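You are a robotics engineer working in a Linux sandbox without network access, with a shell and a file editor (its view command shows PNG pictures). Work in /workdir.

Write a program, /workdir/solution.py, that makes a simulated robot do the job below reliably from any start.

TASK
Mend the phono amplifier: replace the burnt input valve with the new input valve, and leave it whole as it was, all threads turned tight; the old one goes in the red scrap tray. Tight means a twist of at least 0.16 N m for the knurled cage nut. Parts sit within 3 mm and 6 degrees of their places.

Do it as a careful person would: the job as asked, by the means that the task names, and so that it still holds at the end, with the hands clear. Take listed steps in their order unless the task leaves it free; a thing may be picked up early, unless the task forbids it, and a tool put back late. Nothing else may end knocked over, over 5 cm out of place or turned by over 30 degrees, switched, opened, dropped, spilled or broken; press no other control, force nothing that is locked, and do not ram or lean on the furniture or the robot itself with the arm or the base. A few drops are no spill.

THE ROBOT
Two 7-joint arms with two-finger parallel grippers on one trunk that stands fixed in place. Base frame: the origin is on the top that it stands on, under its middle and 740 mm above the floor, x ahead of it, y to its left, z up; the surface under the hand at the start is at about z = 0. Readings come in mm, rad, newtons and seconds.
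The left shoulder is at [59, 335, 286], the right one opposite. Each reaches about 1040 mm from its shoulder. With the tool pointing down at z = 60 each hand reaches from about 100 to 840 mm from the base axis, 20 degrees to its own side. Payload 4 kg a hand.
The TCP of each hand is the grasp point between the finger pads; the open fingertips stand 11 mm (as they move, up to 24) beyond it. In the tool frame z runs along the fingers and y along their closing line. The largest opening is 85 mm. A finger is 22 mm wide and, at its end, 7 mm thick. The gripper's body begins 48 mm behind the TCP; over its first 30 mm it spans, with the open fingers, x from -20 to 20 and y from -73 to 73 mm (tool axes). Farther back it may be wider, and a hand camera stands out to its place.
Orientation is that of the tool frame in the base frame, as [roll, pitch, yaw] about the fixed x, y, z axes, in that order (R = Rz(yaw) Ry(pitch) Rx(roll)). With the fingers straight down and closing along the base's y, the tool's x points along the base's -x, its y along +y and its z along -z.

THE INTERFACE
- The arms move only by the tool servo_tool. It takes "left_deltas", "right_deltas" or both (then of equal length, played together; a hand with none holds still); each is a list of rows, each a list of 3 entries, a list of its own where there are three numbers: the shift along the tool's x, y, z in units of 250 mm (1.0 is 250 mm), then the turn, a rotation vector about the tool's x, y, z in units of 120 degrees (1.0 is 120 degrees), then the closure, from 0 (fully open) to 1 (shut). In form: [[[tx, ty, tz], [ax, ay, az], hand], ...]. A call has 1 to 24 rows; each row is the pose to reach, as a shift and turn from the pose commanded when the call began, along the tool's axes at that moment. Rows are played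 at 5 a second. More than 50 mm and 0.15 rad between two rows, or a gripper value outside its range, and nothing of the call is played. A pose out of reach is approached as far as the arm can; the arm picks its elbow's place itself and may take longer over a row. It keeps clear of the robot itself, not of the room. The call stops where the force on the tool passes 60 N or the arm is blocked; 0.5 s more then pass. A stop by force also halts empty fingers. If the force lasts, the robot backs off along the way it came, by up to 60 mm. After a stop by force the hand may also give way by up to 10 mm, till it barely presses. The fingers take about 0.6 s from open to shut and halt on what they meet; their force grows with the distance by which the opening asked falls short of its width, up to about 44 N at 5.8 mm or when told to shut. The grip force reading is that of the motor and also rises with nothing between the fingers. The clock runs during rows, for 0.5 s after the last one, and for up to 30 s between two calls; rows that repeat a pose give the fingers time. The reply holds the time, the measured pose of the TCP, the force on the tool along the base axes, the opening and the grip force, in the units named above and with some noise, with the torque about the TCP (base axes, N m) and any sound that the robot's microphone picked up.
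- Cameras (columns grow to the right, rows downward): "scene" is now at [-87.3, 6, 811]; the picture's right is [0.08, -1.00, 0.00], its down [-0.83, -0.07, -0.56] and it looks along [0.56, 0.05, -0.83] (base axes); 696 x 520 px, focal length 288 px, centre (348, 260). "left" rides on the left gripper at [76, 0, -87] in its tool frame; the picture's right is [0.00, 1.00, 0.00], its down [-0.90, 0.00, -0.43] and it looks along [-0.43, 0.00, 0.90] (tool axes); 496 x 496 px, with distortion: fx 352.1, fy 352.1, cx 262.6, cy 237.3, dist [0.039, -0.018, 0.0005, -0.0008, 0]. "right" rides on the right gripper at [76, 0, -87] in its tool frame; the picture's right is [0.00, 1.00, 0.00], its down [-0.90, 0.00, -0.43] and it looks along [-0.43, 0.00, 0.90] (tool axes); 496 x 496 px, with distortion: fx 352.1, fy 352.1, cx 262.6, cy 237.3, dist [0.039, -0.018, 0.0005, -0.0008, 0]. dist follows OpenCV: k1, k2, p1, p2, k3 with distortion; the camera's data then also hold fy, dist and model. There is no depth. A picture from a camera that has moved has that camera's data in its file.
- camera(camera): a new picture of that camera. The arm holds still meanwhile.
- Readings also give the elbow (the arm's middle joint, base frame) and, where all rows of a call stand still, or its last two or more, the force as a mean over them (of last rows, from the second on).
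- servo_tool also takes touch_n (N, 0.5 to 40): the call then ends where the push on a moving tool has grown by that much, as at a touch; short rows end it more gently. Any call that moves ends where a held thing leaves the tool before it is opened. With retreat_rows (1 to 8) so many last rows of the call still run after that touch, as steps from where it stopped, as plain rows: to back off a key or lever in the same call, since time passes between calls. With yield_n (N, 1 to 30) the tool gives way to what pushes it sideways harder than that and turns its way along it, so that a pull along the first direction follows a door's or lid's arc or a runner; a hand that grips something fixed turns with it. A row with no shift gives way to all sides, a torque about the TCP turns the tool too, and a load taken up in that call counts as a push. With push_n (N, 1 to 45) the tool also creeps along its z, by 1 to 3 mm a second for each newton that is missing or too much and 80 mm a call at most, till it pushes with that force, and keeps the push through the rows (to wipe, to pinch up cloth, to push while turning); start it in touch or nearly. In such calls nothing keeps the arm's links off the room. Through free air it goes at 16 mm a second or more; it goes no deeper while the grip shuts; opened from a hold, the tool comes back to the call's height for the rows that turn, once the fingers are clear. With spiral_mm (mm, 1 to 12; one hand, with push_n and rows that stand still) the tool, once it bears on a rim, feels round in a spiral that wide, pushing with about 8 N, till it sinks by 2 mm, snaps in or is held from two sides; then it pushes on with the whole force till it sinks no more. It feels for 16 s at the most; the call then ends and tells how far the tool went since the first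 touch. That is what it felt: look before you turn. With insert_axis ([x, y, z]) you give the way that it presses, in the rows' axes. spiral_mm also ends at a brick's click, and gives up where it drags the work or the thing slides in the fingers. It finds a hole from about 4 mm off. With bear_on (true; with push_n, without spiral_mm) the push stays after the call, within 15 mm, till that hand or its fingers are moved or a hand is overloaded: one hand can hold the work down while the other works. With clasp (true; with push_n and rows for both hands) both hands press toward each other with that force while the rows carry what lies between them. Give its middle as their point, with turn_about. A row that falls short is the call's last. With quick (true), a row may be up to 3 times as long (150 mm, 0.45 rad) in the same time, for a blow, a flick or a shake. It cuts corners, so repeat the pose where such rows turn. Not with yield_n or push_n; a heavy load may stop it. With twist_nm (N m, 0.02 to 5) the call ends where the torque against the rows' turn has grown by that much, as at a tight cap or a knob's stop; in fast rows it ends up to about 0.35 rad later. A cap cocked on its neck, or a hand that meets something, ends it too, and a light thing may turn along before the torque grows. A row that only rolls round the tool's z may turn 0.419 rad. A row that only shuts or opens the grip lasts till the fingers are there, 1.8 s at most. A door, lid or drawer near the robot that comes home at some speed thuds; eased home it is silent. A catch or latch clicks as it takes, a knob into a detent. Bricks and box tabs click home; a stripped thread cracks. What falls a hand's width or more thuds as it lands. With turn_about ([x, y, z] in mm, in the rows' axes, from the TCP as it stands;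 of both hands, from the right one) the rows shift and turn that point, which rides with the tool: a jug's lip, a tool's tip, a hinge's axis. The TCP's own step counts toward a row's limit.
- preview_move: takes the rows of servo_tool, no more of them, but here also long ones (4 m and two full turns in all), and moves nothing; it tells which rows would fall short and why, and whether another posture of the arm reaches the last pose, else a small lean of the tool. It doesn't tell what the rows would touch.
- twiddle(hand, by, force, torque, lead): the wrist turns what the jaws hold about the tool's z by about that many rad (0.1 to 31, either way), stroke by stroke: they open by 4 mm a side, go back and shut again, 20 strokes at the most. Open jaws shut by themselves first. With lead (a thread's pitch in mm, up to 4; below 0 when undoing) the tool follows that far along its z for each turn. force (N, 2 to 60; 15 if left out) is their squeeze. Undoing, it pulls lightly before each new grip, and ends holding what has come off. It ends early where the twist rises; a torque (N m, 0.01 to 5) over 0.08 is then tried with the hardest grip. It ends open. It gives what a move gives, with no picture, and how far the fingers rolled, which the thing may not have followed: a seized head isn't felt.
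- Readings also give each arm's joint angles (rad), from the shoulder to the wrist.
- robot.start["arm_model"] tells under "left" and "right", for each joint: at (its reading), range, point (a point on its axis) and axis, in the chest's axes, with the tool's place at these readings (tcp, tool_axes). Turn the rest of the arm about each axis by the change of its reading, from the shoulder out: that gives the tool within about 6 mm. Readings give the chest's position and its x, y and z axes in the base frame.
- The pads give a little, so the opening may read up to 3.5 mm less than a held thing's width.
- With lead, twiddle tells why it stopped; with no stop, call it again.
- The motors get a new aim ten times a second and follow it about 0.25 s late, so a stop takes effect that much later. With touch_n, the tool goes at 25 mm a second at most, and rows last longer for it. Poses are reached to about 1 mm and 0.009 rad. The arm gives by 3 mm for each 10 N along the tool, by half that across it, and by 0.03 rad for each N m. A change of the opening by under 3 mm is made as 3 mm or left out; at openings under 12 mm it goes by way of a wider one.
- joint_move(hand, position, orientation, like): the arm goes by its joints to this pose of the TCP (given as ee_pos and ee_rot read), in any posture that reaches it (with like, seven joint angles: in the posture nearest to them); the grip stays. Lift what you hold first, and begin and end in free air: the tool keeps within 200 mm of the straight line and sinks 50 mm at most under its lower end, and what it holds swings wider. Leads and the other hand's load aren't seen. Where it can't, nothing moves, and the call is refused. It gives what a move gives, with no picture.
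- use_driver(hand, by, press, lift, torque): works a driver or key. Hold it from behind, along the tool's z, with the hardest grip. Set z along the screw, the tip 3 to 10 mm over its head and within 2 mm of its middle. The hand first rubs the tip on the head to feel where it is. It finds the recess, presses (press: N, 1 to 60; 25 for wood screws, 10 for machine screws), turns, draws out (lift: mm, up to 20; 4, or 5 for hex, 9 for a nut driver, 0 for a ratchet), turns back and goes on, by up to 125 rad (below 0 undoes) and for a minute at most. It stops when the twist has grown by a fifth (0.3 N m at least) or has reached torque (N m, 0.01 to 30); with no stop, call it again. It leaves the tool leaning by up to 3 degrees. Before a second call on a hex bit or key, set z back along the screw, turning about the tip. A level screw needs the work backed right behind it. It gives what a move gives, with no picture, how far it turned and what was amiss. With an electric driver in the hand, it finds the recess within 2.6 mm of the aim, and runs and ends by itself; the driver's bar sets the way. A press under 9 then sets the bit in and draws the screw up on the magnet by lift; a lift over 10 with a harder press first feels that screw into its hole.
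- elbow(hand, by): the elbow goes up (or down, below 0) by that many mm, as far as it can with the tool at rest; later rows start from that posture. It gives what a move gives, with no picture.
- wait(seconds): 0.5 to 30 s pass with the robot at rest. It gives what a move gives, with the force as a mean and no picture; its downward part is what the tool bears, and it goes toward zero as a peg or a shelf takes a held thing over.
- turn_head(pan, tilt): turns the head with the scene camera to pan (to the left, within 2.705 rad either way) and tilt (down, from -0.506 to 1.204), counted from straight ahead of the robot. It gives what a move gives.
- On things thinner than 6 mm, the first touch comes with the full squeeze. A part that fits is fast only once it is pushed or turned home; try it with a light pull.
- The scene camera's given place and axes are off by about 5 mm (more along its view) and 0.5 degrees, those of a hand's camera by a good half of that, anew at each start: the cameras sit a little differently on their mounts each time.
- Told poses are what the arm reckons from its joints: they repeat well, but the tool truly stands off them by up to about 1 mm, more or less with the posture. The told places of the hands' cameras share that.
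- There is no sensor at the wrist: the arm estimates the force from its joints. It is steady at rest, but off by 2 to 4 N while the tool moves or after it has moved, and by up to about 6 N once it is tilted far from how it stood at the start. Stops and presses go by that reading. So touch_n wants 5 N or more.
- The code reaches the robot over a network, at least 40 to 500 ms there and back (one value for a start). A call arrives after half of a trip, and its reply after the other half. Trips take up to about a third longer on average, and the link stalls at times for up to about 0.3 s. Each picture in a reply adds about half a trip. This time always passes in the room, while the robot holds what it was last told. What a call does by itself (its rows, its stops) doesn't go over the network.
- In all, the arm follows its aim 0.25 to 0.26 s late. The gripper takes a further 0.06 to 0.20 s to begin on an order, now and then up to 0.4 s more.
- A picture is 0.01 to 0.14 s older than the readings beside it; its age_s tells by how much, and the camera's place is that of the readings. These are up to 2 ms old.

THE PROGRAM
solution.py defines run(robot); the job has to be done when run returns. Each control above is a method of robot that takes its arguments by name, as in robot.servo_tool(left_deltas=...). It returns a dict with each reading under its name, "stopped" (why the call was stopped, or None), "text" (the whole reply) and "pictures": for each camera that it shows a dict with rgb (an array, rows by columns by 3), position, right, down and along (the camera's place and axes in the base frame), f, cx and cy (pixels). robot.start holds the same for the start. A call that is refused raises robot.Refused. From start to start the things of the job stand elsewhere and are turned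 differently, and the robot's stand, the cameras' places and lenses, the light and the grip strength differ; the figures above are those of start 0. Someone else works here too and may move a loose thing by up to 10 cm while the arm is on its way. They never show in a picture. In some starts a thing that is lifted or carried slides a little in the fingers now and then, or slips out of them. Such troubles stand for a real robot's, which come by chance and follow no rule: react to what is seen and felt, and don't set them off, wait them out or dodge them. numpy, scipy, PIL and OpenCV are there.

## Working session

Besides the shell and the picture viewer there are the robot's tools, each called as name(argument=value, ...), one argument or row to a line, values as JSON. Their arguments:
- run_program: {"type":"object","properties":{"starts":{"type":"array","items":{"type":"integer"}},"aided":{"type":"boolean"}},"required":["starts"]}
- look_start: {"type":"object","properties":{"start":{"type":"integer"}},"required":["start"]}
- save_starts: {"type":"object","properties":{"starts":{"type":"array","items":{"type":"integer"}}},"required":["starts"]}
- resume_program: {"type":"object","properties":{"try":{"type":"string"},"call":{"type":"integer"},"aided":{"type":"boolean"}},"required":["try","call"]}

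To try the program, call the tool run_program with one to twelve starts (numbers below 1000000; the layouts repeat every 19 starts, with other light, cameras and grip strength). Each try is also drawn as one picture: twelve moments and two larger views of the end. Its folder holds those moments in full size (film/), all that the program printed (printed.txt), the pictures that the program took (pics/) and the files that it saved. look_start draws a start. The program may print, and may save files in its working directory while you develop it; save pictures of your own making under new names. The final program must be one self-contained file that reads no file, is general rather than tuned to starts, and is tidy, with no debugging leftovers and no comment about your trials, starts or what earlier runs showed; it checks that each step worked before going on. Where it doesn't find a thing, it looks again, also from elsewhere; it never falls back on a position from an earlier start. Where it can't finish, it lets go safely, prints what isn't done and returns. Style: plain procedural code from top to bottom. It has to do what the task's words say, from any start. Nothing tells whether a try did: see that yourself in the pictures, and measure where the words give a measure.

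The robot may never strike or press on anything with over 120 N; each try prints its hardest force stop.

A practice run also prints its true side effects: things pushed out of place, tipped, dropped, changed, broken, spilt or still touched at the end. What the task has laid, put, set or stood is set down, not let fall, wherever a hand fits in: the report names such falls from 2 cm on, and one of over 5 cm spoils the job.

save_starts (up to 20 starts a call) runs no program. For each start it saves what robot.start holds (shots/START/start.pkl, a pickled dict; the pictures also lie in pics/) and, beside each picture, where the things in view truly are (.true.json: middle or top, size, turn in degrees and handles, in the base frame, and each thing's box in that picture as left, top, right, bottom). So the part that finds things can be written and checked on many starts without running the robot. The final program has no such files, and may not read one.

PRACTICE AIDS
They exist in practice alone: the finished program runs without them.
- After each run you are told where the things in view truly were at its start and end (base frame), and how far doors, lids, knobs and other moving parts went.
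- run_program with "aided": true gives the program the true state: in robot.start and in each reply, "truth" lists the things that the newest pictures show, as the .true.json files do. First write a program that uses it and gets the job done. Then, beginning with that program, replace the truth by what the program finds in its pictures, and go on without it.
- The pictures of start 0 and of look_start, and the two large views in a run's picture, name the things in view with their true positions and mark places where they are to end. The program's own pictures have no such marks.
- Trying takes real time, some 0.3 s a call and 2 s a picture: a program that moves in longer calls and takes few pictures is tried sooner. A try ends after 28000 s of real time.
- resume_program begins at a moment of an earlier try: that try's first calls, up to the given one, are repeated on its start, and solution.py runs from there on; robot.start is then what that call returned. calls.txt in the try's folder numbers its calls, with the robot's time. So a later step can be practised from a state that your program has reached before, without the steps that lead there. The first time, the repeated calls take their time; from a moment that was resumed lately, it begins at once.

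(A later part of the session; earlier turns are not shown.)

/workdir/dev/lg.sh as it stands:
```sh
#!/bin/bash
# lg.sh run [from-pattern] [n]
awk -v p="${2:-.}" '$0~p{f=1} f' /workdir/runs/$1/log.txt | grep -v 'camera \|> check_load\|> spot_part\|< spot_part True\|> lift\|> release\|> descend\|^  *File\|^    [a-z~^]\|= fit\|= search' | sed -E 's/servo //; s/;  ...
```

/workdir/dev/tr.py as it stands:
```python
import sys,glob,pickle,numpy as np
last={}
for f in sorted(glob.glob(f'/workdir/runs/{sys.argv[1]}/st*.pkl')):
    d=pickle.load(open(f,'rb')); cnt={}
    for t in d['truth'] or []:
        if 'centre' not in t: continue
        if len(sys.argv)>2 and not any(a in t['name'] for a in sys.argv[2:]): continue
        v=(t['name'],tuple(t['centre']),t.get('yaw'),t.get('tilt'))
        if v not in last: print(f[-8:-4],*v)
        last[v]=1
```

run_program(
  starts=[38,39,44,46,52,40,41,42,50,51,55,56],
  aided=true,
)

```text
start 38: the program ran to its end; ended at 1063 s after 423 calls; force stops 0; side effects: none; picture: runs/025_start38/film.png
truly, at the start (base frame, mm): phono amplifier chassis middle [448.0, -60.0, 74.0], turned 63.0 degrees; valve retainer bar middle [468.0, -70.0, 119.0], turned 63.0 degrees; valve cage middle [468.0, -70.0, 93.0], turned 63.0 degrees; output valve middle [468.0, -70.0, 87.0], turned 63.0 degrees; output valve middle [491.0, -26.0, 87.0], turned 63.0 degrees; new input valve middle [574.0, 61.0, 21.0], turned 63.0 degrees; valve shield middle [445.0, -115.0, 85.0], turned 63.0 degrees; knurled cage nut middle [427.0, -148.0, 134.0], turned 63.0 degrees; knurled cage nut middle [508.0, 8.0, 134.0], turned 63.0 degrees; burnt input valve middle [445.0, -115.0, 81.0], turned 63.0 degrees; red scrap tray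 top [606.0, 166.0, 15.0], turned 44.0 degrees; phono amplifier leaflet middle [296.0, 240.0, 133.0], turned 44.0 degrees; beige work board middle [429.0, -25.0, 10.0], turned 44.0 degrees
truly, at the end (base frame, mm): phono amplifier chassis middle [447.0, -61.0, 74.0], turned 62.0 degrees; valve cage middle [466.0, -71.0, 93.0], turned 62.0 degrees; output valve middle [466.0, -71.0, 87.0], turned 62.0 degrees; output valve middle [490.0, -27.0, 87.0], turned 62.0 degrees; new input valve middle [443.0, -115.0, 81.0], turned -86.0 degrees; valve shield middle [443.0, -115.0, 85.0], turned 61.0 degrees; knurled cage nut middle [425.0, -149.0, 134.0], turned 142.0 degrees; knurled cage nut middle [507.0, 7.0, 134.0], turned 63.0 degrees; burnt input valve middle [610.0, 169.0, 25.0], turned 134.0 degrees; red scrap tray top [606.0, 166.0, 15.0], turned 44.0 degrees; postal scale middle [113.0, 792.0, 139.0], turned 135.0 degrees; cd mailer middle [14.0, 580.0, 138.0], turned 135.0 degrees
The job is done.

start 39: the program ran to its end; ended at 1335 s after 441 calls; force stops 0; side effects: none; picture: runs/025_start39/film.png
truly, at the start (base frame, mm): phono amplifier chassis middle [460.0, -13.0, 74.0], turned 52.0 degrees; valve retainer bar middle [478.0, -27.0, 119.0], turned 52.0 degrees; valve cage middle [478.0, -27.0, 93.0], turned 52.0 degrees; output valve middle [477.0, -27.0, 87.0], turned 52.0 degrees; output valve middle [508.0, 12.0, 87.0], turned 52.0 degrees; new input valve middle [305.0, -73.0, 21.0], turned -163.0 degrees; valve shield middle [447.0, -66.0, 85.0], turned 52.0 degrees; knurled cage nut middle [423.0, -96.0, 134.0], turned 52.0 degrees; knurled cage nut middle [532.0, 42.0, 134.0], turned 52.0 degrees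; burnt input valve middle [447.0, -66.0, 81.0], turned 52.0 degrees; red scrap tray top [599.0, 173.0, 15.0], turned 44.0 degrees; phono amplifier leaflet middle [273.0, 266.0, 133.0], turned 51.0 degrees; scrap tray middle [599.0, 173.0, 25.0], turned 44.0 degrees; synth lead plug middle [678.0, 349.0, 7.0], turned 45.0 degrees; synth lead plug middle [673.0, 408.0, 7.0], turned 45.0 degrees; synth lead middle [581.0, 469.0, 3.0]
truly, at the end (base frame, mm): phono amplifier chassis middle [459.0, -14.0, 74.0], turned 51.0 degrees; valve retainer bar middle [477.0, -28.0, 119.0], turned 51.0 degrees; valve cage middle [477.0, -28.0, 93.0], turned 51.0 degrees; output valve middle [476.0, -28.0, 87.0], turned 51.0 degrees; valve shield middle [444.0, -67.0, 85.0], turned 50.0 degrees; knurled cage nut middle [420.0, -96.0, 134.0], turned 30.0 degrees; knurled cage nut middle [532.0, 40.0, 134.0], turned 76.0 degrees; burnt input valve middle [627.0, 165.0, 25.0], turned -19.0 degrees; red scrap tray top [599.0, 172.0, 15.0], turned 44.0 degrees; postal scale middle [113.0, 792.0, 139.0], turned 135.0 degrees; cd mailer middle [14.0, 580.0, 138.0], turned 135.0 degrees
truly, parts that move: postal scale on button slides from 0 (shut) to 3 (open) mm: -0 at the start, -0 to -0 on the way, -0 at the end; postal scale tare button slides from 0 (shut) to 3 (open) mm: -0 at the start, -0 to -0 on the way, -0 at the end
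Trying again: the burnt valve isn't where it was
The job is done.

start 44: the program ran to its end; ended at 1089 s after 459 calls; force stops 0; side effects: none; picture: runs/025_start44/film.png
truly, at the start (base frame, mm): phono amplifier chassis middle [451.0, -46.0, 74.0], turned 45.0 degrees; valve retainer bar middle [466.0, -61.0, 119.0], turned 45.0 degrees; valve cage middle [466.0, -61.0, 93.0], turned 45.0 degrees; output valve middle [466.0, -61.0, 87.0], turned 45.0 degrees; output valve middle [502.0, -26.0, 87.0], turned 45.0 degrees; new input valve middle [660.0, 135.0, 21.0], turned 64.0 degrees; valve shield middle [431.0, -96.0, 85.0], turned 45.0 degrees; knurled cage nut middle [403.0, -123.0, 134.0], turned 45.0 degrees; knurled cage nut middle [529.0, 0.0, 134.0], turned 45.0 degrees; burnt input valve middle [431.0, -96.0, 81.0], turned 45.0 degrees; red scrap tray top [600.0, 191.0, 15.0], turned 45.0 degrees; phono amplifier leaflet middle [228.0, 215.0, 133.0], turned 45.0 degrees; beige work board middle [428.0, -5.0, 10.0], turned 45.0 degrees; scrap tray middle [600.0, 191.0, 25.0], turned 45.0 degrees
truly, at the end (base frame, mm): phono amplifier chassis middle [450.0, -46.0, 74.0], turned 44.0 degrees; valve cage middle [466.0, -62.0, 93.0], turned 44.0 degrees; new input valve middle [430.0, -97.0, 81.0], turned 123.0 degrees; valve shield middle [430.0, -97.0, 85.0], turned 44.0 degrees; knurled cage nut middle [403.0, -124.0, 134.0], turned 37.0 degrees; knurled cage nut middle [528.0, -1.0, 134.0], turned -145.0 degrees; burnt input valve middle [599.0, 190.0, 25.0], turned 136.0 degrees; red scrap tray top [600.0, 191.0, 15.0], turned 45.0 degrees; postal scale middle [113.0, 792.0, 139.0], turned 135.0 degrees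; cd mailer middle [14.0, 580.0, 138.0], turned 135.0 degrees
Trying again: the second nut has left the fingers
The job is done.

start 46: the program ran to its end; ended at 1145 s after 423 calls; force stops 0; side effects: none; picture: runs/025_start46/film.png
truly, at the start (base frame, mm): phono amplifier chassis middle [294.0, -135.0, 74.0], turned 69.0 degrees; valve retainer bar middle [315.0, -143.0, 119.0], turned 69.0 degrees; valve cage middle [315.0, -143.0, 93.0], turned 69.0 degrees; output valve middle [315.0, -143.0, 87.0], turned 69.0 degrees; output valve middle [333.0, -96.0, 87.0], turned 69.0 degrees; new input valve middle [656.0, 142.0, 21.0], turned 137.0 degrees; valve shield middle [297.0, -189.0, 85.0], turned 69.0 degrees; knurled cage nut middle [283.0, -225.0, 134.0], turned 69.0 degrees; knurled cage nut middle [346.0, -61.0, 134.0], turned 69.0 degrees; burnt input valve middle [297.0, -189.0, 81.0], turned 69.0 degrees; red scrap tray top [602.0, 186.0, 15.0], turned 46.0 degrees; phono amplifier leaflet middle [236.0, 219.0, 133.0], turned 48.0 degrees; beige work board middle [433.0, -12.0, 10.0], turned 46.0 degrees; scrap tray middle [602.0, 186.0, 25.0], turned 46.0 degrees
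truly, at the end (base frame, mm): phono amplifier chassis middle [293.0, -135.0, 74.0], turned 68.0 degrees; valve retainer bar middle [314.0, -143.0, 119.0], turned 68.0 degrees; valve cage middle [313.0, -143.0, 93.0], turned 69.0 degrees; output valve middle [313.0, -143.0, 87.0], turned 68.0 degrees; output valve middle [332.0, -97.0, 87.0], turned 68.0 degrees; valve shield middle [295.0, -189.0, 85.0], turned 67.0 degrees; knurled cage nut middle [281.0, -225.0, 134.0], turned -21.0 degrees; knurled cage nut middle [346.0, -61.0, 134.0], turned -28.0 degrees; burnt input valve middle [613.0, 185.0, 25.0], turned -27.0 degrees; red scrap tray top [601.0, 187.0, 15.0], turned 46.0 degrees; postal scale middle [113.0, 792.0, 139.0], turned 135.0 degrees; cd mailer middle [14.0, 580.0, 138.0], turned 135.0 degrees; postal scale on button middle [147.0, 882.0, 153.0], slid to -0.0 (shut 0.0, open 3.0)
truly, parts that move: postal scale on button slides from 0 (shut) to 3 (open) mm: -0 at the start, -0 to -0 on the way, -0 at the end
The job is done.

start 52: the program ran to its end; ended at 1170 s after 436 calls; force stops 0; side effects: none; picture: runs/025_start52/film.png
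truly, at the start (base frame, mm): phono amplifier chassis middle [343.0, -121.0, 74.0], turned 8.0 degrees; valve retainer bar middle [346.0, -143.0, 119.0], turned 8.0 degrees; valve cage middle [346.0, -143.0, 93.0], turned 8.0 degrees; output valve middle [346.0, -143.0, 87.0], turned 8.0 degrees; output valve middle [396.0, -136.0, 87.0], turned 8.0 degrees; new input valve middle [604.0, -96.0, 10.0], turned 128.0 degrees; valve shield middle [297.0, -150.0, 85.0], turned 8.0 degrees; knurled cage nut middle [259.0, -155.0, 134.0], turned 8.0 degrees; knurled cage nut middle [433.0, -131.0, 134.0], turned 8.0 degrees; burnt input valve middle [297.0, -150.0, 81.0], turned 8.0 degrees; red scrap tray top [601.0, 177.0, 15.0], turned 45.0 degrees; phono amplifier leaflet middle [293.0, 271.0, 133.0], turned 39.0 degrees; beige work board middle [427.0, -17.0, 10.0], turned 45.0 degrees
truly, at the end (base frame, mm): phono amplifier chassis middle [343.0, -121.0, 74.0], turned 8.0 degrees; valve retainer bar middle [347.0, -143.0, 119.0], turned 8.0 degrees; valve cage middle [347.0, -144.0, 93.0], turned 8.0 degrees; output valve middle [346.0, -143.0, 87.0], turned 8.0 degrees; output valve middle [396.0, -136.0, 87.0], turned 8.0 degrees; valve shield middle [297.0, -150.0, 85.0], turned 7.0 degrees; knurled cage nut middle [259.0, -155.0, 134.0], turned -42.0 degrees; knurled cage nut middle [433.0, -131.0, 134.0], turned -73.0 degrees; burnt input valve middle [600.0, 173.0, 25.0], turned 166.0 degrees; red scrap tray top [601.0, 177.0, 15.0], turned 45.0 degrees; postal scale middle [113.0, 792.0, 139.0], turned 135.0 degrees; cd mailer middle [14.0, 580.0, 138.0], turned 135.0 degrees
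The job is done.

start 40: the program ran to its end; ended at 1085 s after 422 calls; force stops 0; side effects: none; picture: runs/025_start40/film.png
truly, at the start (base frame, mm): phono amplifier chassis middle [301.0, -133.0, 74.0], turned 8.0 degrees; valve retainer bar middle [304.0, -155.0, 119.0], turned 8.0 degrees; valve cage middle [304.0, -155.0, 93.0], turned 8.0 degrees; output valve middle [354.0, -148.0, 87.0], turned 8.0 degrees; new input valve middle [501.0, -75.0, 21.0], turned 173.0 degrees; knurled cage nut middle [217.0, -168.0, 134.0], turned 8.0 degrees; knurled cage nut middle [391.0, -142.0, 134.0], turned 8.0 degrees; red scrap tray top [611.0, 173.0, 15.0], turned 46.0 degrees; beige work board middle [440.0, -23.0, 10.0], turned 46.0 degrees; scrap tray middle [611.0, 173.0, 25.0], turned 46.0 degrees
truly, at the end (base frame, mm): phono amplifier chassis middle [300.0, -132.0, 74.0], turned 8.0 degrees; valve retainer bar middle [302.0, -154.0, 119.0], turned 8.0 degrees; valve cage middle [303.0, -154.0, 93.0], turned 8.0 degrees; output valve middle [303.0, -154.0, 87.0], turned 8.0 degrees; output valve middle [353.0, -148.0, 87.0], turned 8.0 degrees; new input valve middle [253.0, -161.0, 81.0], turned -95.0 degrees; valve shield middle [253.0, -161.0, 85.0], turned 7.0 degrees; knurled cage nut middle [216.0, -166.0, 134.0], turned 42.0 degrees; knurled cage nut middle [390.0, -143.0, 134.0], turned -26.0 degrees; burnt input valve middle [613.0, 172.0, 25.0], turned -26.0 degrees; red scrap tray top [611.0, 173.0, 15.0], turned 46.0 degrees; postal scale middle [113.0, 792.0, 139.0], turned 135.0 degrees; cd mailer middle [14.0, 580.0, 138.0], turned 135.0 degrees; postal scale on button middle [146.0, 882.0, 153.0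], slid to -0.0 (shut 0.0, open 3.0)
truly, parts that move: postal scale on button slides from 0 (shut) to 3 (open) mm: -0 at the start, -0 to -0 on the way, -0 at the end
The job is done.

start 41: the program ran to its end; ended at 1139 s after 410 calls; force stops 0; side effects: none; picture: runs/025_start41/film.png
truly, at the start (base frame, mm): phono amplifier chassis middle [526.0, 35.0, 74.0], turned 89.0 degrees; valve retainer bar middle [548.0, 35.0, 119.0], turned 89.0 degrees; valve cage middle [548.0, 35.0, 93.0], turned 89.0 degrees; output valve middle [548.0, 35.0, 87.0], turned 89.0 degrees; output valve middle [549.0, 85.0, 87.0], turned 89.0 degrees; new input valve middle [570.0, 198.0, 21.0], turned -60.0 degrees; valve shield middle [547.0, -15.0, 85.0], turned 89.0 degrees; knurled cage nut middle [546.0, -53.0, 134.0], turned 89.0 degrees; knurled cage nut middle [549.0, 123.0, 134.0], turned 89.0 degrees; red scrap tray top [515.0, 346.0, 15.0], turned 90.0 degrees; phono amplifier leaflet middle [219.0, -6.0, 133.0], turned 88.0 degrees; scrap tray middle [515.0, 346.0, 25.0], turned 90.0 degrees; beige work board middle [530.0, 86.0, 10.0], turned 90.0 degrees
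truly, at the end (base frame, mm): phono amplifier chassis middle [526.0, 35.0, 74.0], turned 89.0 degrees; valve retainer bar middle [548.0, 35.0, 119.0], turned 89.0 degrees; valve cage middle [548.0, 35.0, 93.0], turned 89.0 degrees; output valve middle [548.0, 35.0, 87.0], turned 89.0 degrees; output valve middle [549.0, 85.0, 87.0], turned 89.0 degrees; valve shield middle [547.0, -15.0, 85.0], turned 86.0 degrees; knurled cage nut middle [546.0, -53.0, 134.0], turned 13.0 degrees; knurled cage nut middle [549.0, 123.0, 134.0], turned 0.0 degrees; burnt input valve middle [511.0, 342.0, 25.0], turned 151.0 degrees; red scrap tray top [515.0, 346.0, 15.0], turned 90.0 degrees; synth lead middle [279.0, 625.0, 3.0]; synth lead middle [279.0, 543.0, 3.0]; synth lead plug middle [387.0, 564.0, 7.0], turned 90.0 degrees; synth lead plug middle [387.0, 646.0, 7.0], turned 90.0 degrees; band t-shirt middle [252.0, -407.0, 39.0], its own corners (two of the hem, then the upper outer ends) [[189.0, -433.0, 1.0], [239.0, -386.0, 1.0], [351.0, -423.0, 1.0], [272.0, -448.0, 1.0]], the middle of its top edge [270.0, -427.0, 73.0], 15% lying open; synth lead plug middle [433.0, 608.0, 7.0], turned 90.0 degrees
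The job is done.

start 42: the program ran to its end; ended at 1040 s after 431 calls; force stops 0; side effects: none; picture: runs/025_start42/film.png
truly, at the start (base frame, mm): phono amplifier chassis middle [458.0, -110.0, 74.0], turned 165.0 degrees; valve retainer bar middle [464.0, -89.0, 119.0], turned 165.0 degrees; valve cage middle [464.0, -89.0, 93.0], turned 165.0 degrees; output valve middle [464.0, -89.0, 87.0], turned 165.0 degrees; output valve middle [416.0, -77.0, 87.0], turned 165.0 degrees; new input valve middle [544.0, 15.0, 21.0], turned 42.0 degrees; valve shield middle [512.0, -102.0, 85.0], turned 165.0 degrees; knurled cage nut middle [549.0, -111.0, 134.0], turned 165.0 degrees; knurled cage nut middle [379.0, -67.0, 134.0], turned 165.0 degrees; red scrap tray top [220.0, 158.0, 15.0], turned 134.0 degrees; beige work board middle [413.0, -17.0, 10.0], turned 134.0 degrees; phono amplifier leaflet middle [186.0, -207.0, 133.0], turned 131.0 degrees; scrap tray middle [220.0, 158.0, 25.0], turned 134.0 degrees; band t-shirt middle [537.0, -534.0, 39.0], its own corners (two of the hem, then the upper outer ends) [[511.0, -597.0, 1.0], [513.0, -528.0, 1.0], [618.0, -475.0, 1.0], [580.0, -549.0, 1.0]], the middle of its top edge [564.0, -535.0, 73.0], 15% lying open
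truly, at the end (base frame, mm): phono amplifier chassis middle [458.0, -111.0, 74.0], turned 165.0 degrees; valve retainer bar middle [463.0, -90.0, 119.0], turned 165.0 degrees; valve cage middle [464.0, -89.0, 93.0], turned 166.0 degrees; output valve middle [464.0, -90.0, 87.0], turned 165.0 degrees; output valve middle [415.0, -77.0, 87.0], turned 165.0 degrees; new input valve middle [512.0, -102.0, 81.0], turned -28.0 degrees; knurled cage nut middle [549.0, -112.0, 134.0], turned 6.0 degrees; knurled cage nut middle [379.0, -67.0, 134.0], turned 125.0 degrees; burnt input valve middle [223.0, 160.0, 25.0], turned 50.0 degrees; red scrap tray top [220.0, 158.0, 15.0], turned 134.0 degrees; band t-shirt middle [537.0, -534.0, 39.0], its own corners (two of the hem, then the upper outer ends) [[511.0, -597.0, 1.0], [513.0, -528.0, 1.0], [618.0, -475.0, 1.0], [580.0, -549.0, 1.0]], the middle of its top edge [564.0, -535.0, 73.0], 15% lying open
The job is done.

start 50: the program ran to its end; ended at 1496 s after 595 calls; force stops 0; side effects: none; picture: runs/025_start50/film.png
truly, at the start (base frame, mm): phono amplifier chassis middle [459.0, -60.0, 74.0], turned 168.0 degrees; valve retainer bar middle [464.0, -39.0, 119.0], turned 168.0 degrees; valve cage middle [464.0, -39.0, 93.0], turned 168.0 degrees; output valve middle [464.0, -39.0, 87.0], turned 168.0 degrees; output valve middle [415.0, -28.0, 87.0], turned 168.0 degrees; new input valve middle [431.0, 134.0, 21.0], turned 160.0 degrees; valve shield middle [512.0, -49.0, 85.0], turned 168.0 degrees; knurled cage nut middle [549.0, -58.0, 134.0], turned 168.0 degrees; knurled cage nut middle [378.0, -20.0, 134.0], turned 168.0 degrees; red scrap tray top [208.0, 166.0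, 15.0], turned 133.0 degrees; phono amplifier leaflet middle [221.0, -249.0, 133.0], turned 135.0 degrees; beige work board middle [396.0, -14.0, 10.0], turned 133.0 degrees; scrap tray middle [208.0, 166.0, 25.0], turned 133.0 degrees
truly, at the end (base frame, mm): phono amplifier chassis middle [458.0, -60.0, 74.0], turned 168.0 degrees; valve cage middle [464.0, -39.0, 93.0], turned 168.0 degrees; output valve middle [414.0, -28.0, 87.0], turned 168.0 degrees; new input valve middle [512.0, -50.0, 81.0], turned -132.0 degrees; knurled cage nut middle [549.0, -57.0, 134.0], turned -119.0 degrees; knurled cage nut middle [377.0, -20.0, 134.0], turned -17.0 degrees; burnt input valve middle [209.0, 174.0, 25.0], turned 92.0 degrees; red scrap tray top [208.0, 166.0, 15.0], turned 133.0 degrees; band t-shirt middle [537.0, -534.0, 39.0], its own corners (two of the hem, then the upper outer ends) [[511.0, -597.0, 1.0], [513.0, -528.0, 1.0], [618.0, -475.0, 1.0], [580.0, -549.0, 1.0]], the middle of its top edge [564.0, -535.0, 73.0], 15% lying open
Trying again: the new valve isn't where it was
Trying again: the new valve isn't where it was
Trying again: the new valve isn't where it was
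The job is done.

start 51: the program ran to its end; ended at 1094 s after 461 calls; force stops 0; side effects: none; picture: runs/025_start51/film.png
truly, at the start (base frame, mm): phono amplifier chassis middle [381.0, -66.0, 74.0], turned 112.0 degrees; valve retainer bar middle [401.0, -58.0, 119.0], turned 112.0 degrees; valve cage middle [401.0, -58.0, 93.0], turned 112.0 degrees; output valve middle [401.0, -58.0, 87.0], turned 112.0 degrees; output valve middle [383.0, -11.0, 87.0], turned 112.0 degrees; new input valve middle [236.0, 103.0, 21.0], turned -4.0 degrees; valve shield middle [420.0, -104.0, 85.0], turned 112.0 degrees; knurled cage nut middle [434.0, -139.0, 134.0], turned 112.0 degrees; knurled cage nut middle [369.0, 24.0, 134.0], turned 112.0 degrees; burnt input valve middle [420.0, -104.0, 81.0], turned 112.0 degrees; red scrap tray top [166.0, 180.0, 15.0], turned 135.0 degrees; phono amplifier leaflet middle [183.0, -216.0, 133.0], turned 137.0 degrees; beige work board middle [361.0, 7.0, 10.0], turned 135.0 degrees; scrap tray middle [166.0, 180.0, 25.0], turned 135.0 degrees
truly, at the end (base frame, mm): phono amplifier chassis middle [380.0, -65.0, 74.0], turned 112.0 degrees; valve cage middle [400.0, -58.0, 94.0], turned 112.0 degrees; valve shield middle [419.0, -103.0, 85.0], turned 111.0 degrees; knurled cage nut middle [433.0, -138.0, 135.0], turned -46.0 degrees; knurled cage nut middle [367.0, 24.0, 134.0], turned 148.0 degrees; burnt input valve middle [164.0, 181.0, 25.0], turned 107.0 degrees; red scrap tray top [166.0, 180.0, 15.0], turned 135.0 degrees; band t-shirt middle [537.0, -534.0, 39.0], its own corners (two of the hem, then the upper outer ends) [[511.0, -597.0, 1.0], [513.0, -528.0, 1.0], [618.0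, -475.0, 1.0], [580.0, -549.0, 1.0]], the middle of its top edge [564.0, -535.0, 73.0], 15% lying open
Trying again: the new valve isn't where it was
The job is done.

start 55: the program ran to its end; ended at 1256 s after 498 calls; force stops 0; side effects: none; picture: runs/025_start55/film.png
truly, at the start (base frame, mm): phono amplifier chassis middle [461.0, -64.0, 74.0], turned 55.0 degrees; valve retainer bar middle [479.0, -76.0, 119.0], turned 55.0 degrees; valve cage middle [479.0, -76.0, 93.0], turned 55.0 degrees; output valve middle [479.0, -76.0, 87.0], turned 55.0 degrees; output valve middle [507.0, -35.0, 87.0], turned 55.0 degrees; new input valve middle [629.0, 89.0, 21.0], turned 89.0 degrees; valve shield middle [451.0, -117.0, 85.0], turned 55.0 degrees; knurled cage nut middle [429.0, -148.0, 134.0], turned 55.0 degrees; knurled cage nut middle [529.0, -4.0, 134.0], turned 55.0 degrees; red scrap tray top [596.0, 172.0, 15.0], turned 47.0 degrees; phono amplifier leaflet middle [229.0, 243.0, 133.0], turned 42.0 degrees; beige work board middle [429.0, -27.0, 10.0], turned 47.0 degrees
truly, at the end (base frame, mm): phono amplifier chassis middle [460.0, -64.0, 74.0], turned 55.0 degrees; valve cage middle [479.0, -77.0, 93.0], turned 55.0 degrees; output valve middle [479.0, -77.0, 87.0], turned 55.0 degrees; new input valve middle [451.0, -117.0, 81.0], turned 132.0 degrees; valve shield middle [450.0, -118.0, 85.0], turned 56.0 degrees; knurled cage nut middle [428.0, -149.0, 134.0], turned 75.0 degrees; knurled cage nut middle [529.0, -4.0, 134.0], turned 82.0 degrees; burnt input valve middle [598.0, 171.0, 25.0], turned 136.0 degrees; red scrap tray top [597.0, 172.0, 15.0], turned 47.0 degrees; postal scale middle [113.0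, 792.0, 139.0], turned 135.0 degrees; cd mailer middle [14.0, 580.0, 138.0], turned 135.0 degrees
Trying again: the bar sits too high
Trying again: the bar sits too high
The job is done.

start 56: the program ran to its end; ended at 983 s after 417 calls; force stops 0; side effects: none; picture: runs/025_start56/film.png
truly, at the start (base frame, mm): phono amplifier chassis middle [287.0, -113.0, 74.0], turned 65.0 degrees; valve retainer bar middle [306.0, -123.0, 119.0], turned 65.0 degrees; valve cage middle [306.0, -123.0, 93.0], turned 65.0 degrees; output valve middle [307.0, -123.0, 87.0], turned 65.0 degrees; output valve middle [328.0, -77.0, 87.0], turned 65.0 degrees; new input valve middle [477.0, 14.0, 21.0], turned -59.0 degrees; valve shield middle [285.0, -168.0, 85.0], turned 65.0 degrees; knurled cage nut middle [269.0, -202.0, 134.0], turned 65.0 degrees; knurled cage nut middle [344.0, -43.0, 134.0], turned 65.0 degrees; burnt input valve middle [285.0, -168.0, 81.0], turned 65.0 degrees; red scrap tray top [610.0, 174.0, 15.0], turned 44.0 degrees; scrap tray middle [610.0, 174.0, 25.0], turned 44.0 degrees; beige work board middle [434.0, -18.0, 10.0], turned 44.0 degrees; phono amplifier leaflet middle [214.0, 204.0, 133.0], turned 35.0 degrees; synth lead plug middle [678.0, 349.0, 7.0], turned 45.0 degrees
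truly, at the end (base frame, mm): phono amplifier chassis middle [287.0, -113.0, 74.0], turned 65.0 degrees; valve retainer bar middle [307.0, -122.0, 119.0], turned 65.0 degrees; valve cage middle [307.0, -122.0, 93.0], turned 65.0 degrees; output valve middle [307.0, -123.0, 87.0], turned 65.0 degrees; output valve middle [328.0, -77.0, 87.0], turned 65.0 degrees; new input valve middle [285.0, -168.0, 81.0], turned -68.0 degrees; valve shield middle [285.0, -168.0, 85.0], turned 65.0 degrees; knurled cage nut middle [269.0, -202.0, 134.0], turned 102.0 degrees; knurled cage nut middle [344.0, -43.0, 134.0], turned -49.0 degrees; burnt input valve middle [618.0, 179.0, 25.0], turned -27.0 degrees; red scrap tray top [610.0, 174.0, 15.0], turned 44.0 degrees; postal scale middle [113.0, 792.0, 139.0], turned 135.0 degrees; cd mailer middle [14.0, 580.0, 138.0], turned 135.0 degrees
The job is done.
```

```bash
cd /workdir/dev; for r in 39 50 51; do echo "== $r"; grep -B7 "Trouble" ../runs/025_start$r/log.txt | grep -v "= fit\|= search" | cut -c1-190; done; python tr.py 025_start50 "new input"; python tr.py 025_start51 "new input" cage | grep -v nut; python tr.py 025_start39 "burnt"; python tr.py 025_start44 nut
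```

```text
== 39
    = measure burnt valve ([444.6, -65.3, 108.2][50.8, -0.0, 0.0],0.38) 
    = measure burnt valve ([444.7, -65.5, 111.9][50.8, -0.0, 0.0],0.33) 
    = measure burnt valve ([445.5, -66.1, 108.0][50.8, -0.3, 1.7],0.43) 
    = match_seated burnt valve None 
    !! Trouble the burnt valve isn't where it was
== 50
   #283 t749 joint r 0  [494.8, -72.7, 178.3][153.4, -0.2, 0.1] F [-1.0, -0.6, -1.2] Tz -0.01 w 36.4 g 0.1 q [0.0, -0.0, -1.0] el57 
   #284 t751 joint r 0  [600.0, -149.9, 178.4][117.8, -0.1, 0.2] F [1.1, -0.4, 0.6] Tz -0.07 w 36.4 g 0.2 q [0.0, -0.0, -1.4] el49 
   #285 t753 servo r 2  [599.6, -149.4, 114.9][117.9, -0.0, -0.1] F [-0.4, -0.4, 0.0] Tz -0.16 w 36.4 g 0.0 q [0.0, -0.0, -1.4] el45 
   #286 camera right
   > spot_part (view) new valve
    = measure new valve ([598.2, -150.7, 63.1][-77.0, 0.0, 0.0],0.27) 
    !! Trouble the new valve isn't where it was
--
    #342 t854 servo r 3  [209.3, 170.4, 95.5][5.3, -0.0, -0.2] F [-1.6, -2.7, 0.6] Tz -0.02 w 36.8 g 0.2 q [0.0, -0.0, 2.0] el49 
    #343 t855 servo r 1  [209.4, 171.9, 97.2][4.8, -0.0, 0.0] F [-1.4, -2.8, 0.6] Tz -0.13 w 36.8 g 0.0 q [0.0, -0.0, 2.0] el49 
    #344 camera right
    > spot_part (view) new valve
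     = match_lying new valve None 
     !! Trouble the new valve isn't where it was
--
    #402 t967 servo r 3  [209.2, 171.1, 96.1][4.9, -0.2, 0.2] F [-1.3, -2.1, 0.7] Tz -0.09 w 36.4 g 0.0 q [-0.0, 0.0, 1.9] el49 
    #403 t968 servo r 1  [209.2, 171.2, 96.4][5.0, -0.1, -0.2] F [-0.3, -1.2, -0.4] Tz 0.05 w 36.4 g 0.2 q [-0.0, 0.0, 1.9] el49 
    #404 camera right
    > spot_part (view) new valve
     = match_lying new valve None 
     !! Trouble the new valve isn't where it was
== 51
  > release [504.6, -18.3, 63.0][45.0, -0.0, -0.0]
   #133 t241 servo l 1  [519.7, -4.4, 50.0][-135.3, -44.4, -0.0] F [0.4, -0.6, 0.2] Tz 0.1 w 36.0 g 0.0 q [-0.2, -0.5, -0.9] el23 
   #134 t242 servo l 4  [546.5, 22.9, 89.8][-135.3, -44.3, 0.0] F [0.0, 0.1, -1.9] Tz -0.01 w 36.0 g 0.1 q [-0.2, -0.4, -0.9] el24 
 #135 camera left
 > spot_part (view) new valve
  = measure new valve ([503.2, -21.7, 63.1][45.0, -0.0, -0.0],0.39) 
  !! Trouble the new valve isn't where it was
0012 new input valve (431.0, 134.0, 21.0) 160.0 92
0104 new input valve (430.0, 135.0, 46.0) 161.0 92
0109 new input valve (396.0, 150.0, 46.0) -31.0 92
0114 new input valve (397.0, 151.0, 21.0) -31.0 92
0132 new input valve (397.0, 151.0, 46.0) -32.0 92
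0138 new input valve (601.0, -153.0, 62.0) 180.0 4
0143 new input valve (602.0, -158.0, 37.0) 180.0 0
0450 new input valve (602.0, -158.0, 63.0) 180.0 0
0455 new input valve (512.0, -51.0, 136.0) -132.0 1
0460 new input valve (512.0, -50.0, 81.0) -132.0 0
0483 new input valve (513.0, -50.0, 81.0) -132.0 2
0556 new input valve (512.0, -50.0, 81.0) -132.0 1
0011 valve cage (401.0, -58.0, 93.0) 112.0 0
0011 new input valve (236.0, 103.0, 21.0) -4.0 92
0092 new input valve (236.0, 103.0, 46.0) -1.0 92
0099 new input valve (621.0, -155.0, 46.0) -135.0 89
0104 new input valve (621.0, -155.0, 21.0) -135.0 92
0124 new input valve (622.0, -155.0, 47.0) -132.0 92
0130 new input valve (508.0, -15.0, 63.0) -56.0 2
0135 new input valve (508.0, -16.0, 37.0) -57.0 0
0205 valve cage (401.0, -58.0, 94.0) 112.0 0
0226 valve cage (400.0, -58.0, 128.0) 112.0 0
0231 valve cage (265.0, 83.0, 71.0) -150.0 0
0236 valve cage (265.0, 83.0, 46.0) -150.0 0
0315 new input valve (508.0, -16.0, 63.0) -57.0 1
0320 new input valve (419.0, -104.0, 136.0) 100.0 0
0325 new input valve (419.0, -104.0, 81.0) 100.0 1
0349 new input valve (419.0, -104.0, 81.0) 100.0 0
0383 valve cage (401.0, -57.0, 184.0) 112.0 0
0385 valve cage (402.0, -58.0, 113.0) 112.0 1
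0390 valve cage (400.0, -58.0, 94.0) 112.0 0
0421 new input valve (419.0, -103.0, 81.0) 100.0 0
0014 burnt input valve (447.0, -66.0, 81.0) 52.0 0
0232 burnt input valve (445.0, -67.0, 81.0) 51.0 4
0275 burnt input valve (445.0, -67.0, 116.0) 51.0 3
0281 burnt input valve (594.0, 162.0, 63.0) -106.0 31
0289 burnt input valve (626.0, 165.0, 25.0) -19.0 90
0434 burnt input valve (627.0, 165.0, 25.0) -19.0 90
0012 knurled cage nut (403.0, -123.0, 134.0) 45.0 0
0012 knurled cage nut (529.0, 0.0, 134.0) 45.0 0
0154 knurled cage nut (405.0, -124.0, 179.0) 145.0 0
0161 knurled cage nut (505.0, 117.0, 42.0) -74.0 0
0166 knurled cage nut (505.0, 116.0, 17.0) -73.0 0
0184 knurled cage nut (506.0, 116.0, 17.0) -73.0 0
0184 knurled cage nut (529.0, 0.0, 139.0) 139.0 0
0214 knurled cage nut (528.0, 0.0, 179.0) -61.0 0
0221 knurled cage nut (572.0, 80.0, 41.0) 114.0 0
0226 knurled cage nut (570.0, 81.0, 17.0) 115.0 0
0401 knurled cage nut (569.0, 81.0, 42.0) 115.0 1
0406 knurled cage nut (529.0, 0.0, 174.0) -131.0 1
0408 knurled cage nut (529.0, 0.0, 150.0) -131.0 0
0411 knurled cage nut (529.0, 0.0, 138.0) 10.0 0
0423 knurled cage nut (529.0, 0.0, 134.0) -144.0 0
0432 knurled cage nut (505.0, 116.0, 42.0) -73.0 0
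0437 knurled cage nut (405.0, -124.0, 175.0) 52.0 1
0439 knurled cage nut (404.0, -124.0, 150.0) 51.0 0
0442 knurled cage nut (404.0, -124.0, 138.0) -164.0 0
0454 knurled cage nut (403.0, -124.0, 134.0) 37.0 0
0454 knurled cage nut (528.0, -1.0, 134.0) -145.0 0
```

```bash
cd /workdir/dev; W=170 ./lg.sh 025_start55 "refit bar" 140 | grep -v "joint\|measure amp" | grep -v "^ *#.* [rl] [0-9]*  \[" | head -60; python tr.py 025_start55 bar | tail -12; W=170 ./lg.sh 025_start51 "refit bar" 120 | grep -v "joint\|measure amp" | grep -v "^ *#.* [rl] [0-9]*  \[" | head -44
```

```text
> refit bar
 > stand_up bar
 = choose_grip bar (right,[0,0,13][180,0,0]^) 
 > pick bar (right,[0,0,13][180,0,0]^)
  > grasp bar right [0,0,13][180,0,0]^
    = measure bar ([416,121.1,23.6][46.1,0,0],0.93) 
   #325 t796 r 4 {'touch_n': 9} [416.1,121.8,36.2][-133.8,-0.1,0] F [1.4,1.7,-0.7] Tz 0.03 w 42.4 g 0.1 q [0,0,-0.1] el38 
    = measure bar ([416,121,23.7][46.1,0,0],0.87) 
  < grasp [-0.1,0,12.7][180,0,0]^
   in hand [0.6,0.1,-13][179.9,0.4,0] q0.84 n1
  #335 t810 r 8 {'touch_n': 6} [480.2,-76,158.8][-124.6,0.6,-0.2] F [0.3,1.7,-0.3] Tz 0.1 w 25.9 g 41.7 q [0,0,0.4] el57 
 < descend 0.20
   in hand [0.4,0.1,-12.9][179.9,0.4,0] q0.86 n1
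  #337 t814 r 10 {'touch_n': 6} [480.4,-75.8,143][-124.5,1.1,0.1] F [0.5,2.8,-1.4] Tz 0.01 w 25.9 g 41.9 q [0,0,0.4] el56 ["stop 9 touch"]
 < descend 4.49
 #338 t824 r 2 {'push_n': 8,'spiral_mm': 2.5} [479.9,-76,138.5][-124.8,-0.4,0.3] F [0.8,1.7,-1.8] Tz -0.01 w 25.9 g 41.7 q [0,0,0.4] el56 ['the right tool went since the 
  = measure bar ([479.7,-77.1,126.2][55.4,0,0],0.88) 
  = measure bar ([479.7,-77.1,126.4][55.4,0,0],0.88) 
  = measure bar ([479.7,-77,126.5][55.4,0,0],0.89) 
  = match_seated bar [479.7,-77,126.5][55.4,0,0] 
 !! Trouble the bar sits too high
> recover
 > survey
  = measure tray ([595.8,171.6,0.1][46.7,0,0],0.94) 
  = measure board ([425.9,-30.9,-1.1][46.6,0,0],0.41) 
  = measure board ([426,-30.4,-2.3][46.6,0,0],0.51) 
> refit bar
 > stand_up bar
 = choose_grip bar (right,[0,0,13][180,0,0]^) 
 > pick bar (right,[0,0,13][180,0,0]^)
  > grasp bar right [0,0,13][180,0,0]^
    = measure bar ([479.5,-77.2,126.5][55.4,0,0],0.89) 
    = measure bar ([479.6,-77.1,126.7][55.4,0,0],0.89) 
    = measure bar ([479.6,-77.1,126.8][55.4,0,0],0.86) 
    = match_seated bar [479.5,-77.2,126.5][55.4,0,0] 
   #363 t859 r 4 {'touch_n': 9} [479.8,-76.6,139.5][-124.6,0.4,-0.3] F [0.8,3.4,-2.2] Tz 0.08 w 41.5 g 0.1 q [0,0,0.4] el56 
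  < grasp [0.7,0,12.9][180,0,0]^
   in hand [0.4,0.1,-13.6][179.9,0.3,0] q0.84 n1
  #370 t869 r 8 {'touch_n': 6} [480.1,-75.7,158.6][-124.1,0.5,-0.5] F [1.6,1.4,-0.2] Tz 0.13 w 25.9 g 41.6 q [0,0,0.4] el57 
 < descend -0.55
   in hand [0.3,0.1,-13.5][179.9,0.3,0] q0.84 n1
  #372 t873 r 10 {'touch_n': 6} [479.5,-76.5,141.6][-124.5,0.7,0.1] F [0.1,0.4,-3.4] Tz 0.02 w 25.9 g 41.8 q [0,0,0.4] el56 ["stop 10 touch"]
 < descend 2.48
 #373 t890 r 2 {'push_n': 8,'spiral_mm': 2.5} [479.2,-76.3,138.5][-124.9,0.7,0.5] F [5.3,7,6.1] Tz 0.46 w 25.9 g 41.8 q [0,0,0.4] el56 ['the right tool went since the fir
  = measure bar ([479.4,-77.1,126.4][55.4,0,0],0.88) 
  = measure bar ([479.4,-77.1,126.6][55.4,0,0],0.88) 
  = measure bar ([479.5,-77.1,126.7][55.4,0,0],0.90) 
  = match_seated bar [479.5,-77.1,126.7][55.4,0,0] 
 !! Trouble the bar sits too high
> recover
 > survey
  = measure tray ([596.3,172,0.1][46.7,0,0],0.94) 
  = measure board ([426.5,-30.3,-1.5][46.6,0,0],0.49) 
  = measure board ([426.6,-29.9,-2.5][46.6,0,0],0.53) 
> refit bar
 > stand_up bar
 = choose_grip bar (right,[0,0,13][180,0,0]^) 
 > pick bar (right,[0,0,13][180,0,0]^)
  > grasp bar right [0,0,13][180,0,0]^
    = measure bar ([479.4,-77.3,126.5][55.3,0,0],0.87) 
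0231 valve retainer bar (416.0, 121.0, 17.0) 46.0 0
0329 valve retainer bar (416.0, 122.0, 41.0) 46.0 0
0334 valve retainer bar (479.0, -78.0, 164.0) 56.0 0
0336 valve retainer bar (480.0, -77.0, 139.0) 55.0 0
0341 valve retainer bar (479.0, -77.0, 119.0) 55.0 0
0366 valve retainer bar (480.0, -77.0, 154.0) 55.0 0
0369 valve retainer bar (480.0, -78.0, 165.0) 56.0 1
0371 valve retainer bar (480.0, -76.0, 139.0) 56.0 0
0401 valve retainer bar (479.0, -77.0, 154.0) 55.0 0
0404 valve retainer bar (479.0, -77.0, 163.0) 56.0 0
0406 valve retainer bar (480.0, -77.0, 139.0) 56.0 0
0493 valve retainer bar (478.0, -77.0, 119.0) 56.0 0
> refit bar
 > stand_up bar
 = choose_grip bar (right,[0,0,13][0,0,0]^) 
 > pick bar (right,[0,0,13][0,0,0]^)
  > grasp bar right [0,0,13][0,0,0]^
    = measure bar ([477.9,68,23.4][134.8,0,0],0.97) 
   #354 t793 r 4 {'touch_n': 9} [477.5,67.9,36.2][134.8,0,0] F [-0.5,-0.6,0.4] Tz 0.09 w 42.0 g 0.0 q [0,0,-1.5] el38 
    = measure bar ([477.8,68.1,23.5][134.8,0,0],0.97) 
  < grasp [0,0,13][0,0,0]^
   in hand [-0.2,0.1,-13.5][0,-0.2,0] q0.91 n1
  #364 t806 r 8 {'touch_n': 6} [400.6,-57,158.9][112.2,0,-0.3] F [0.6,-0.6,0.5] Tz -0.07 w 25.9 g 50.7 q [0,0,-1.8] el64 
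 < descend -0.20
   in hand [-0.1,0.1,-13.5][0,-0.2,0] q0.92 n1
  #366 t810 r 10 {'touch_n': 6} [400.9,-57.5,138.9][112.1,0.4,0.4] F [-1.4,-0.4,1.6] Tz 0.11 w 25.9 g 51.0 q [0,0,-1.8] el61 ["stop 10 touch"]
 < descend -0.21
  = measure bar ([401.5,-57.5,125.2][112.1,0,0],0.98) 
  = measure bar ([401.6,-57.5,125.3][112.1,0,0],0.98) 
  = measure bar ([401.6,-57.5,125.4][112.1,0,0],0.98) 
  = match_seated bar [401.6,-57.5,125.4][112.1,0,0] 
> refit cage
 > stand_up cage
 = choose_grip cage (right,[0,0,7][0,0,0]^) 
 > pick cage (right,[0,0,7][0,0,0]^)
  > grasp cage right [0,0,7][0,0,0]^
    = measure cage ([265.2,82.7,79.9][-150.1,0,0],0.90) 
   #374 t822 r 4 {'touch_n': 9} [265.5,82.5,86.7][-149.8,0,0.1] F [0.7,-0.4,0.3] Tz 0.04 w 69.6 g 0.0 q [0,0,-0.6] el54 
    = measure cage ([265,83.1,80.3][-150.1,0,0],0.89) 
  < grasp [-0.4,0,6.8][0,0,0]^
   in hand [0.5,0.1,-6.8][-0.2,-0.1,-0.1] q0.80 n1
  #384 t839 r 11 {'touch_n': 6} [401.5,-58.5,154.5][111.9,0,-0.4] F [-0.8,0,-0.8] Tz 0.0 w 54.0 g 51.1 q [0,0,-1.8] el63 
 < descend -0.35
   in hand [0.5,0.1,-6.8][-0.2,0,-0.1] q0.90 n1
  #386 t842 r 10 {'touch_n': 6} [401.1,-57.6,135.7][112.3,0.4,0] F [-0.6,-0.5,0] Tz 0.03 w 54.0 g 50.5 q [0,0,-1.8] el61 ["stop 10 touch"]
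 < descend 0.88
 #387 t850 r 2 {'push_n': 8,'spiral_mm': 2.5} [400.8,-58.5,135.1][111.4,0,-0.6] F [0.3,-0.5,0.7] Tz -0.02 w 54.0 g 50.8 q [0,0,-1.9] el62 ['the right tool went since the 
  = measure cage ([400.9,-57.6,128.4][111.7,0,0],0.87) 
  = measure cage ([400.9,-57.6,128.5][111.7,0,0],0.88) 
  = measure cage ([401,-57.7,128.6][111.7,0,0],0.88) 
  = match_seated cage [400.9,-57.6,128.5][111.7,0,0] 
> refit second nut
 > stand_up second nut
 = choose_grip second nut (right,[0,0,14][0,0,0]^) 
 > pick second nut (right,[0,0,14][0,0,0]^)
  > grasp second nut right [0,0,14][0,0,0]^
```

```bash
cd /workdir/runs; for d in 025_*; do echo $d $(stat -c %y $d/solution.py | cut -c12-19) $(stat -c %y $d/log.txt | cut -c12-19) $(stat -c %y $d/film.png | cut -c12-19); done; df -h /workdir | tail -1; du -sh /workdir/runs
```

```text
025_start38 18:33:51 18:58:59 00:00:00
025_start39 18:33:51 19:05:34 00:00:00
025_start40 18:34:09 18:59:18 00:00:00
025_start41 18:34:06 19:01:02 00:00:00
025_start42 18:33:25 18:57:48 00:00:00
025_start44 18:33:51 19:00:00 00:00:00
025_start46 18:34:04 18:59:55 00:00:00
025_start50 18:33:24 19:04:13 00:00:00
025_start51 18:33:25 18:58:25 00:00:00
025_start52 18:34:08 19:01:34 00:00:00
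025_start55 18:33:47 19:01:40 00:00:00
025_start56 18:33:25 18:56:37 00:00:00
/dev/vda        252G  3.8G   78G   5% /
2.2G	/workdir/runs
```

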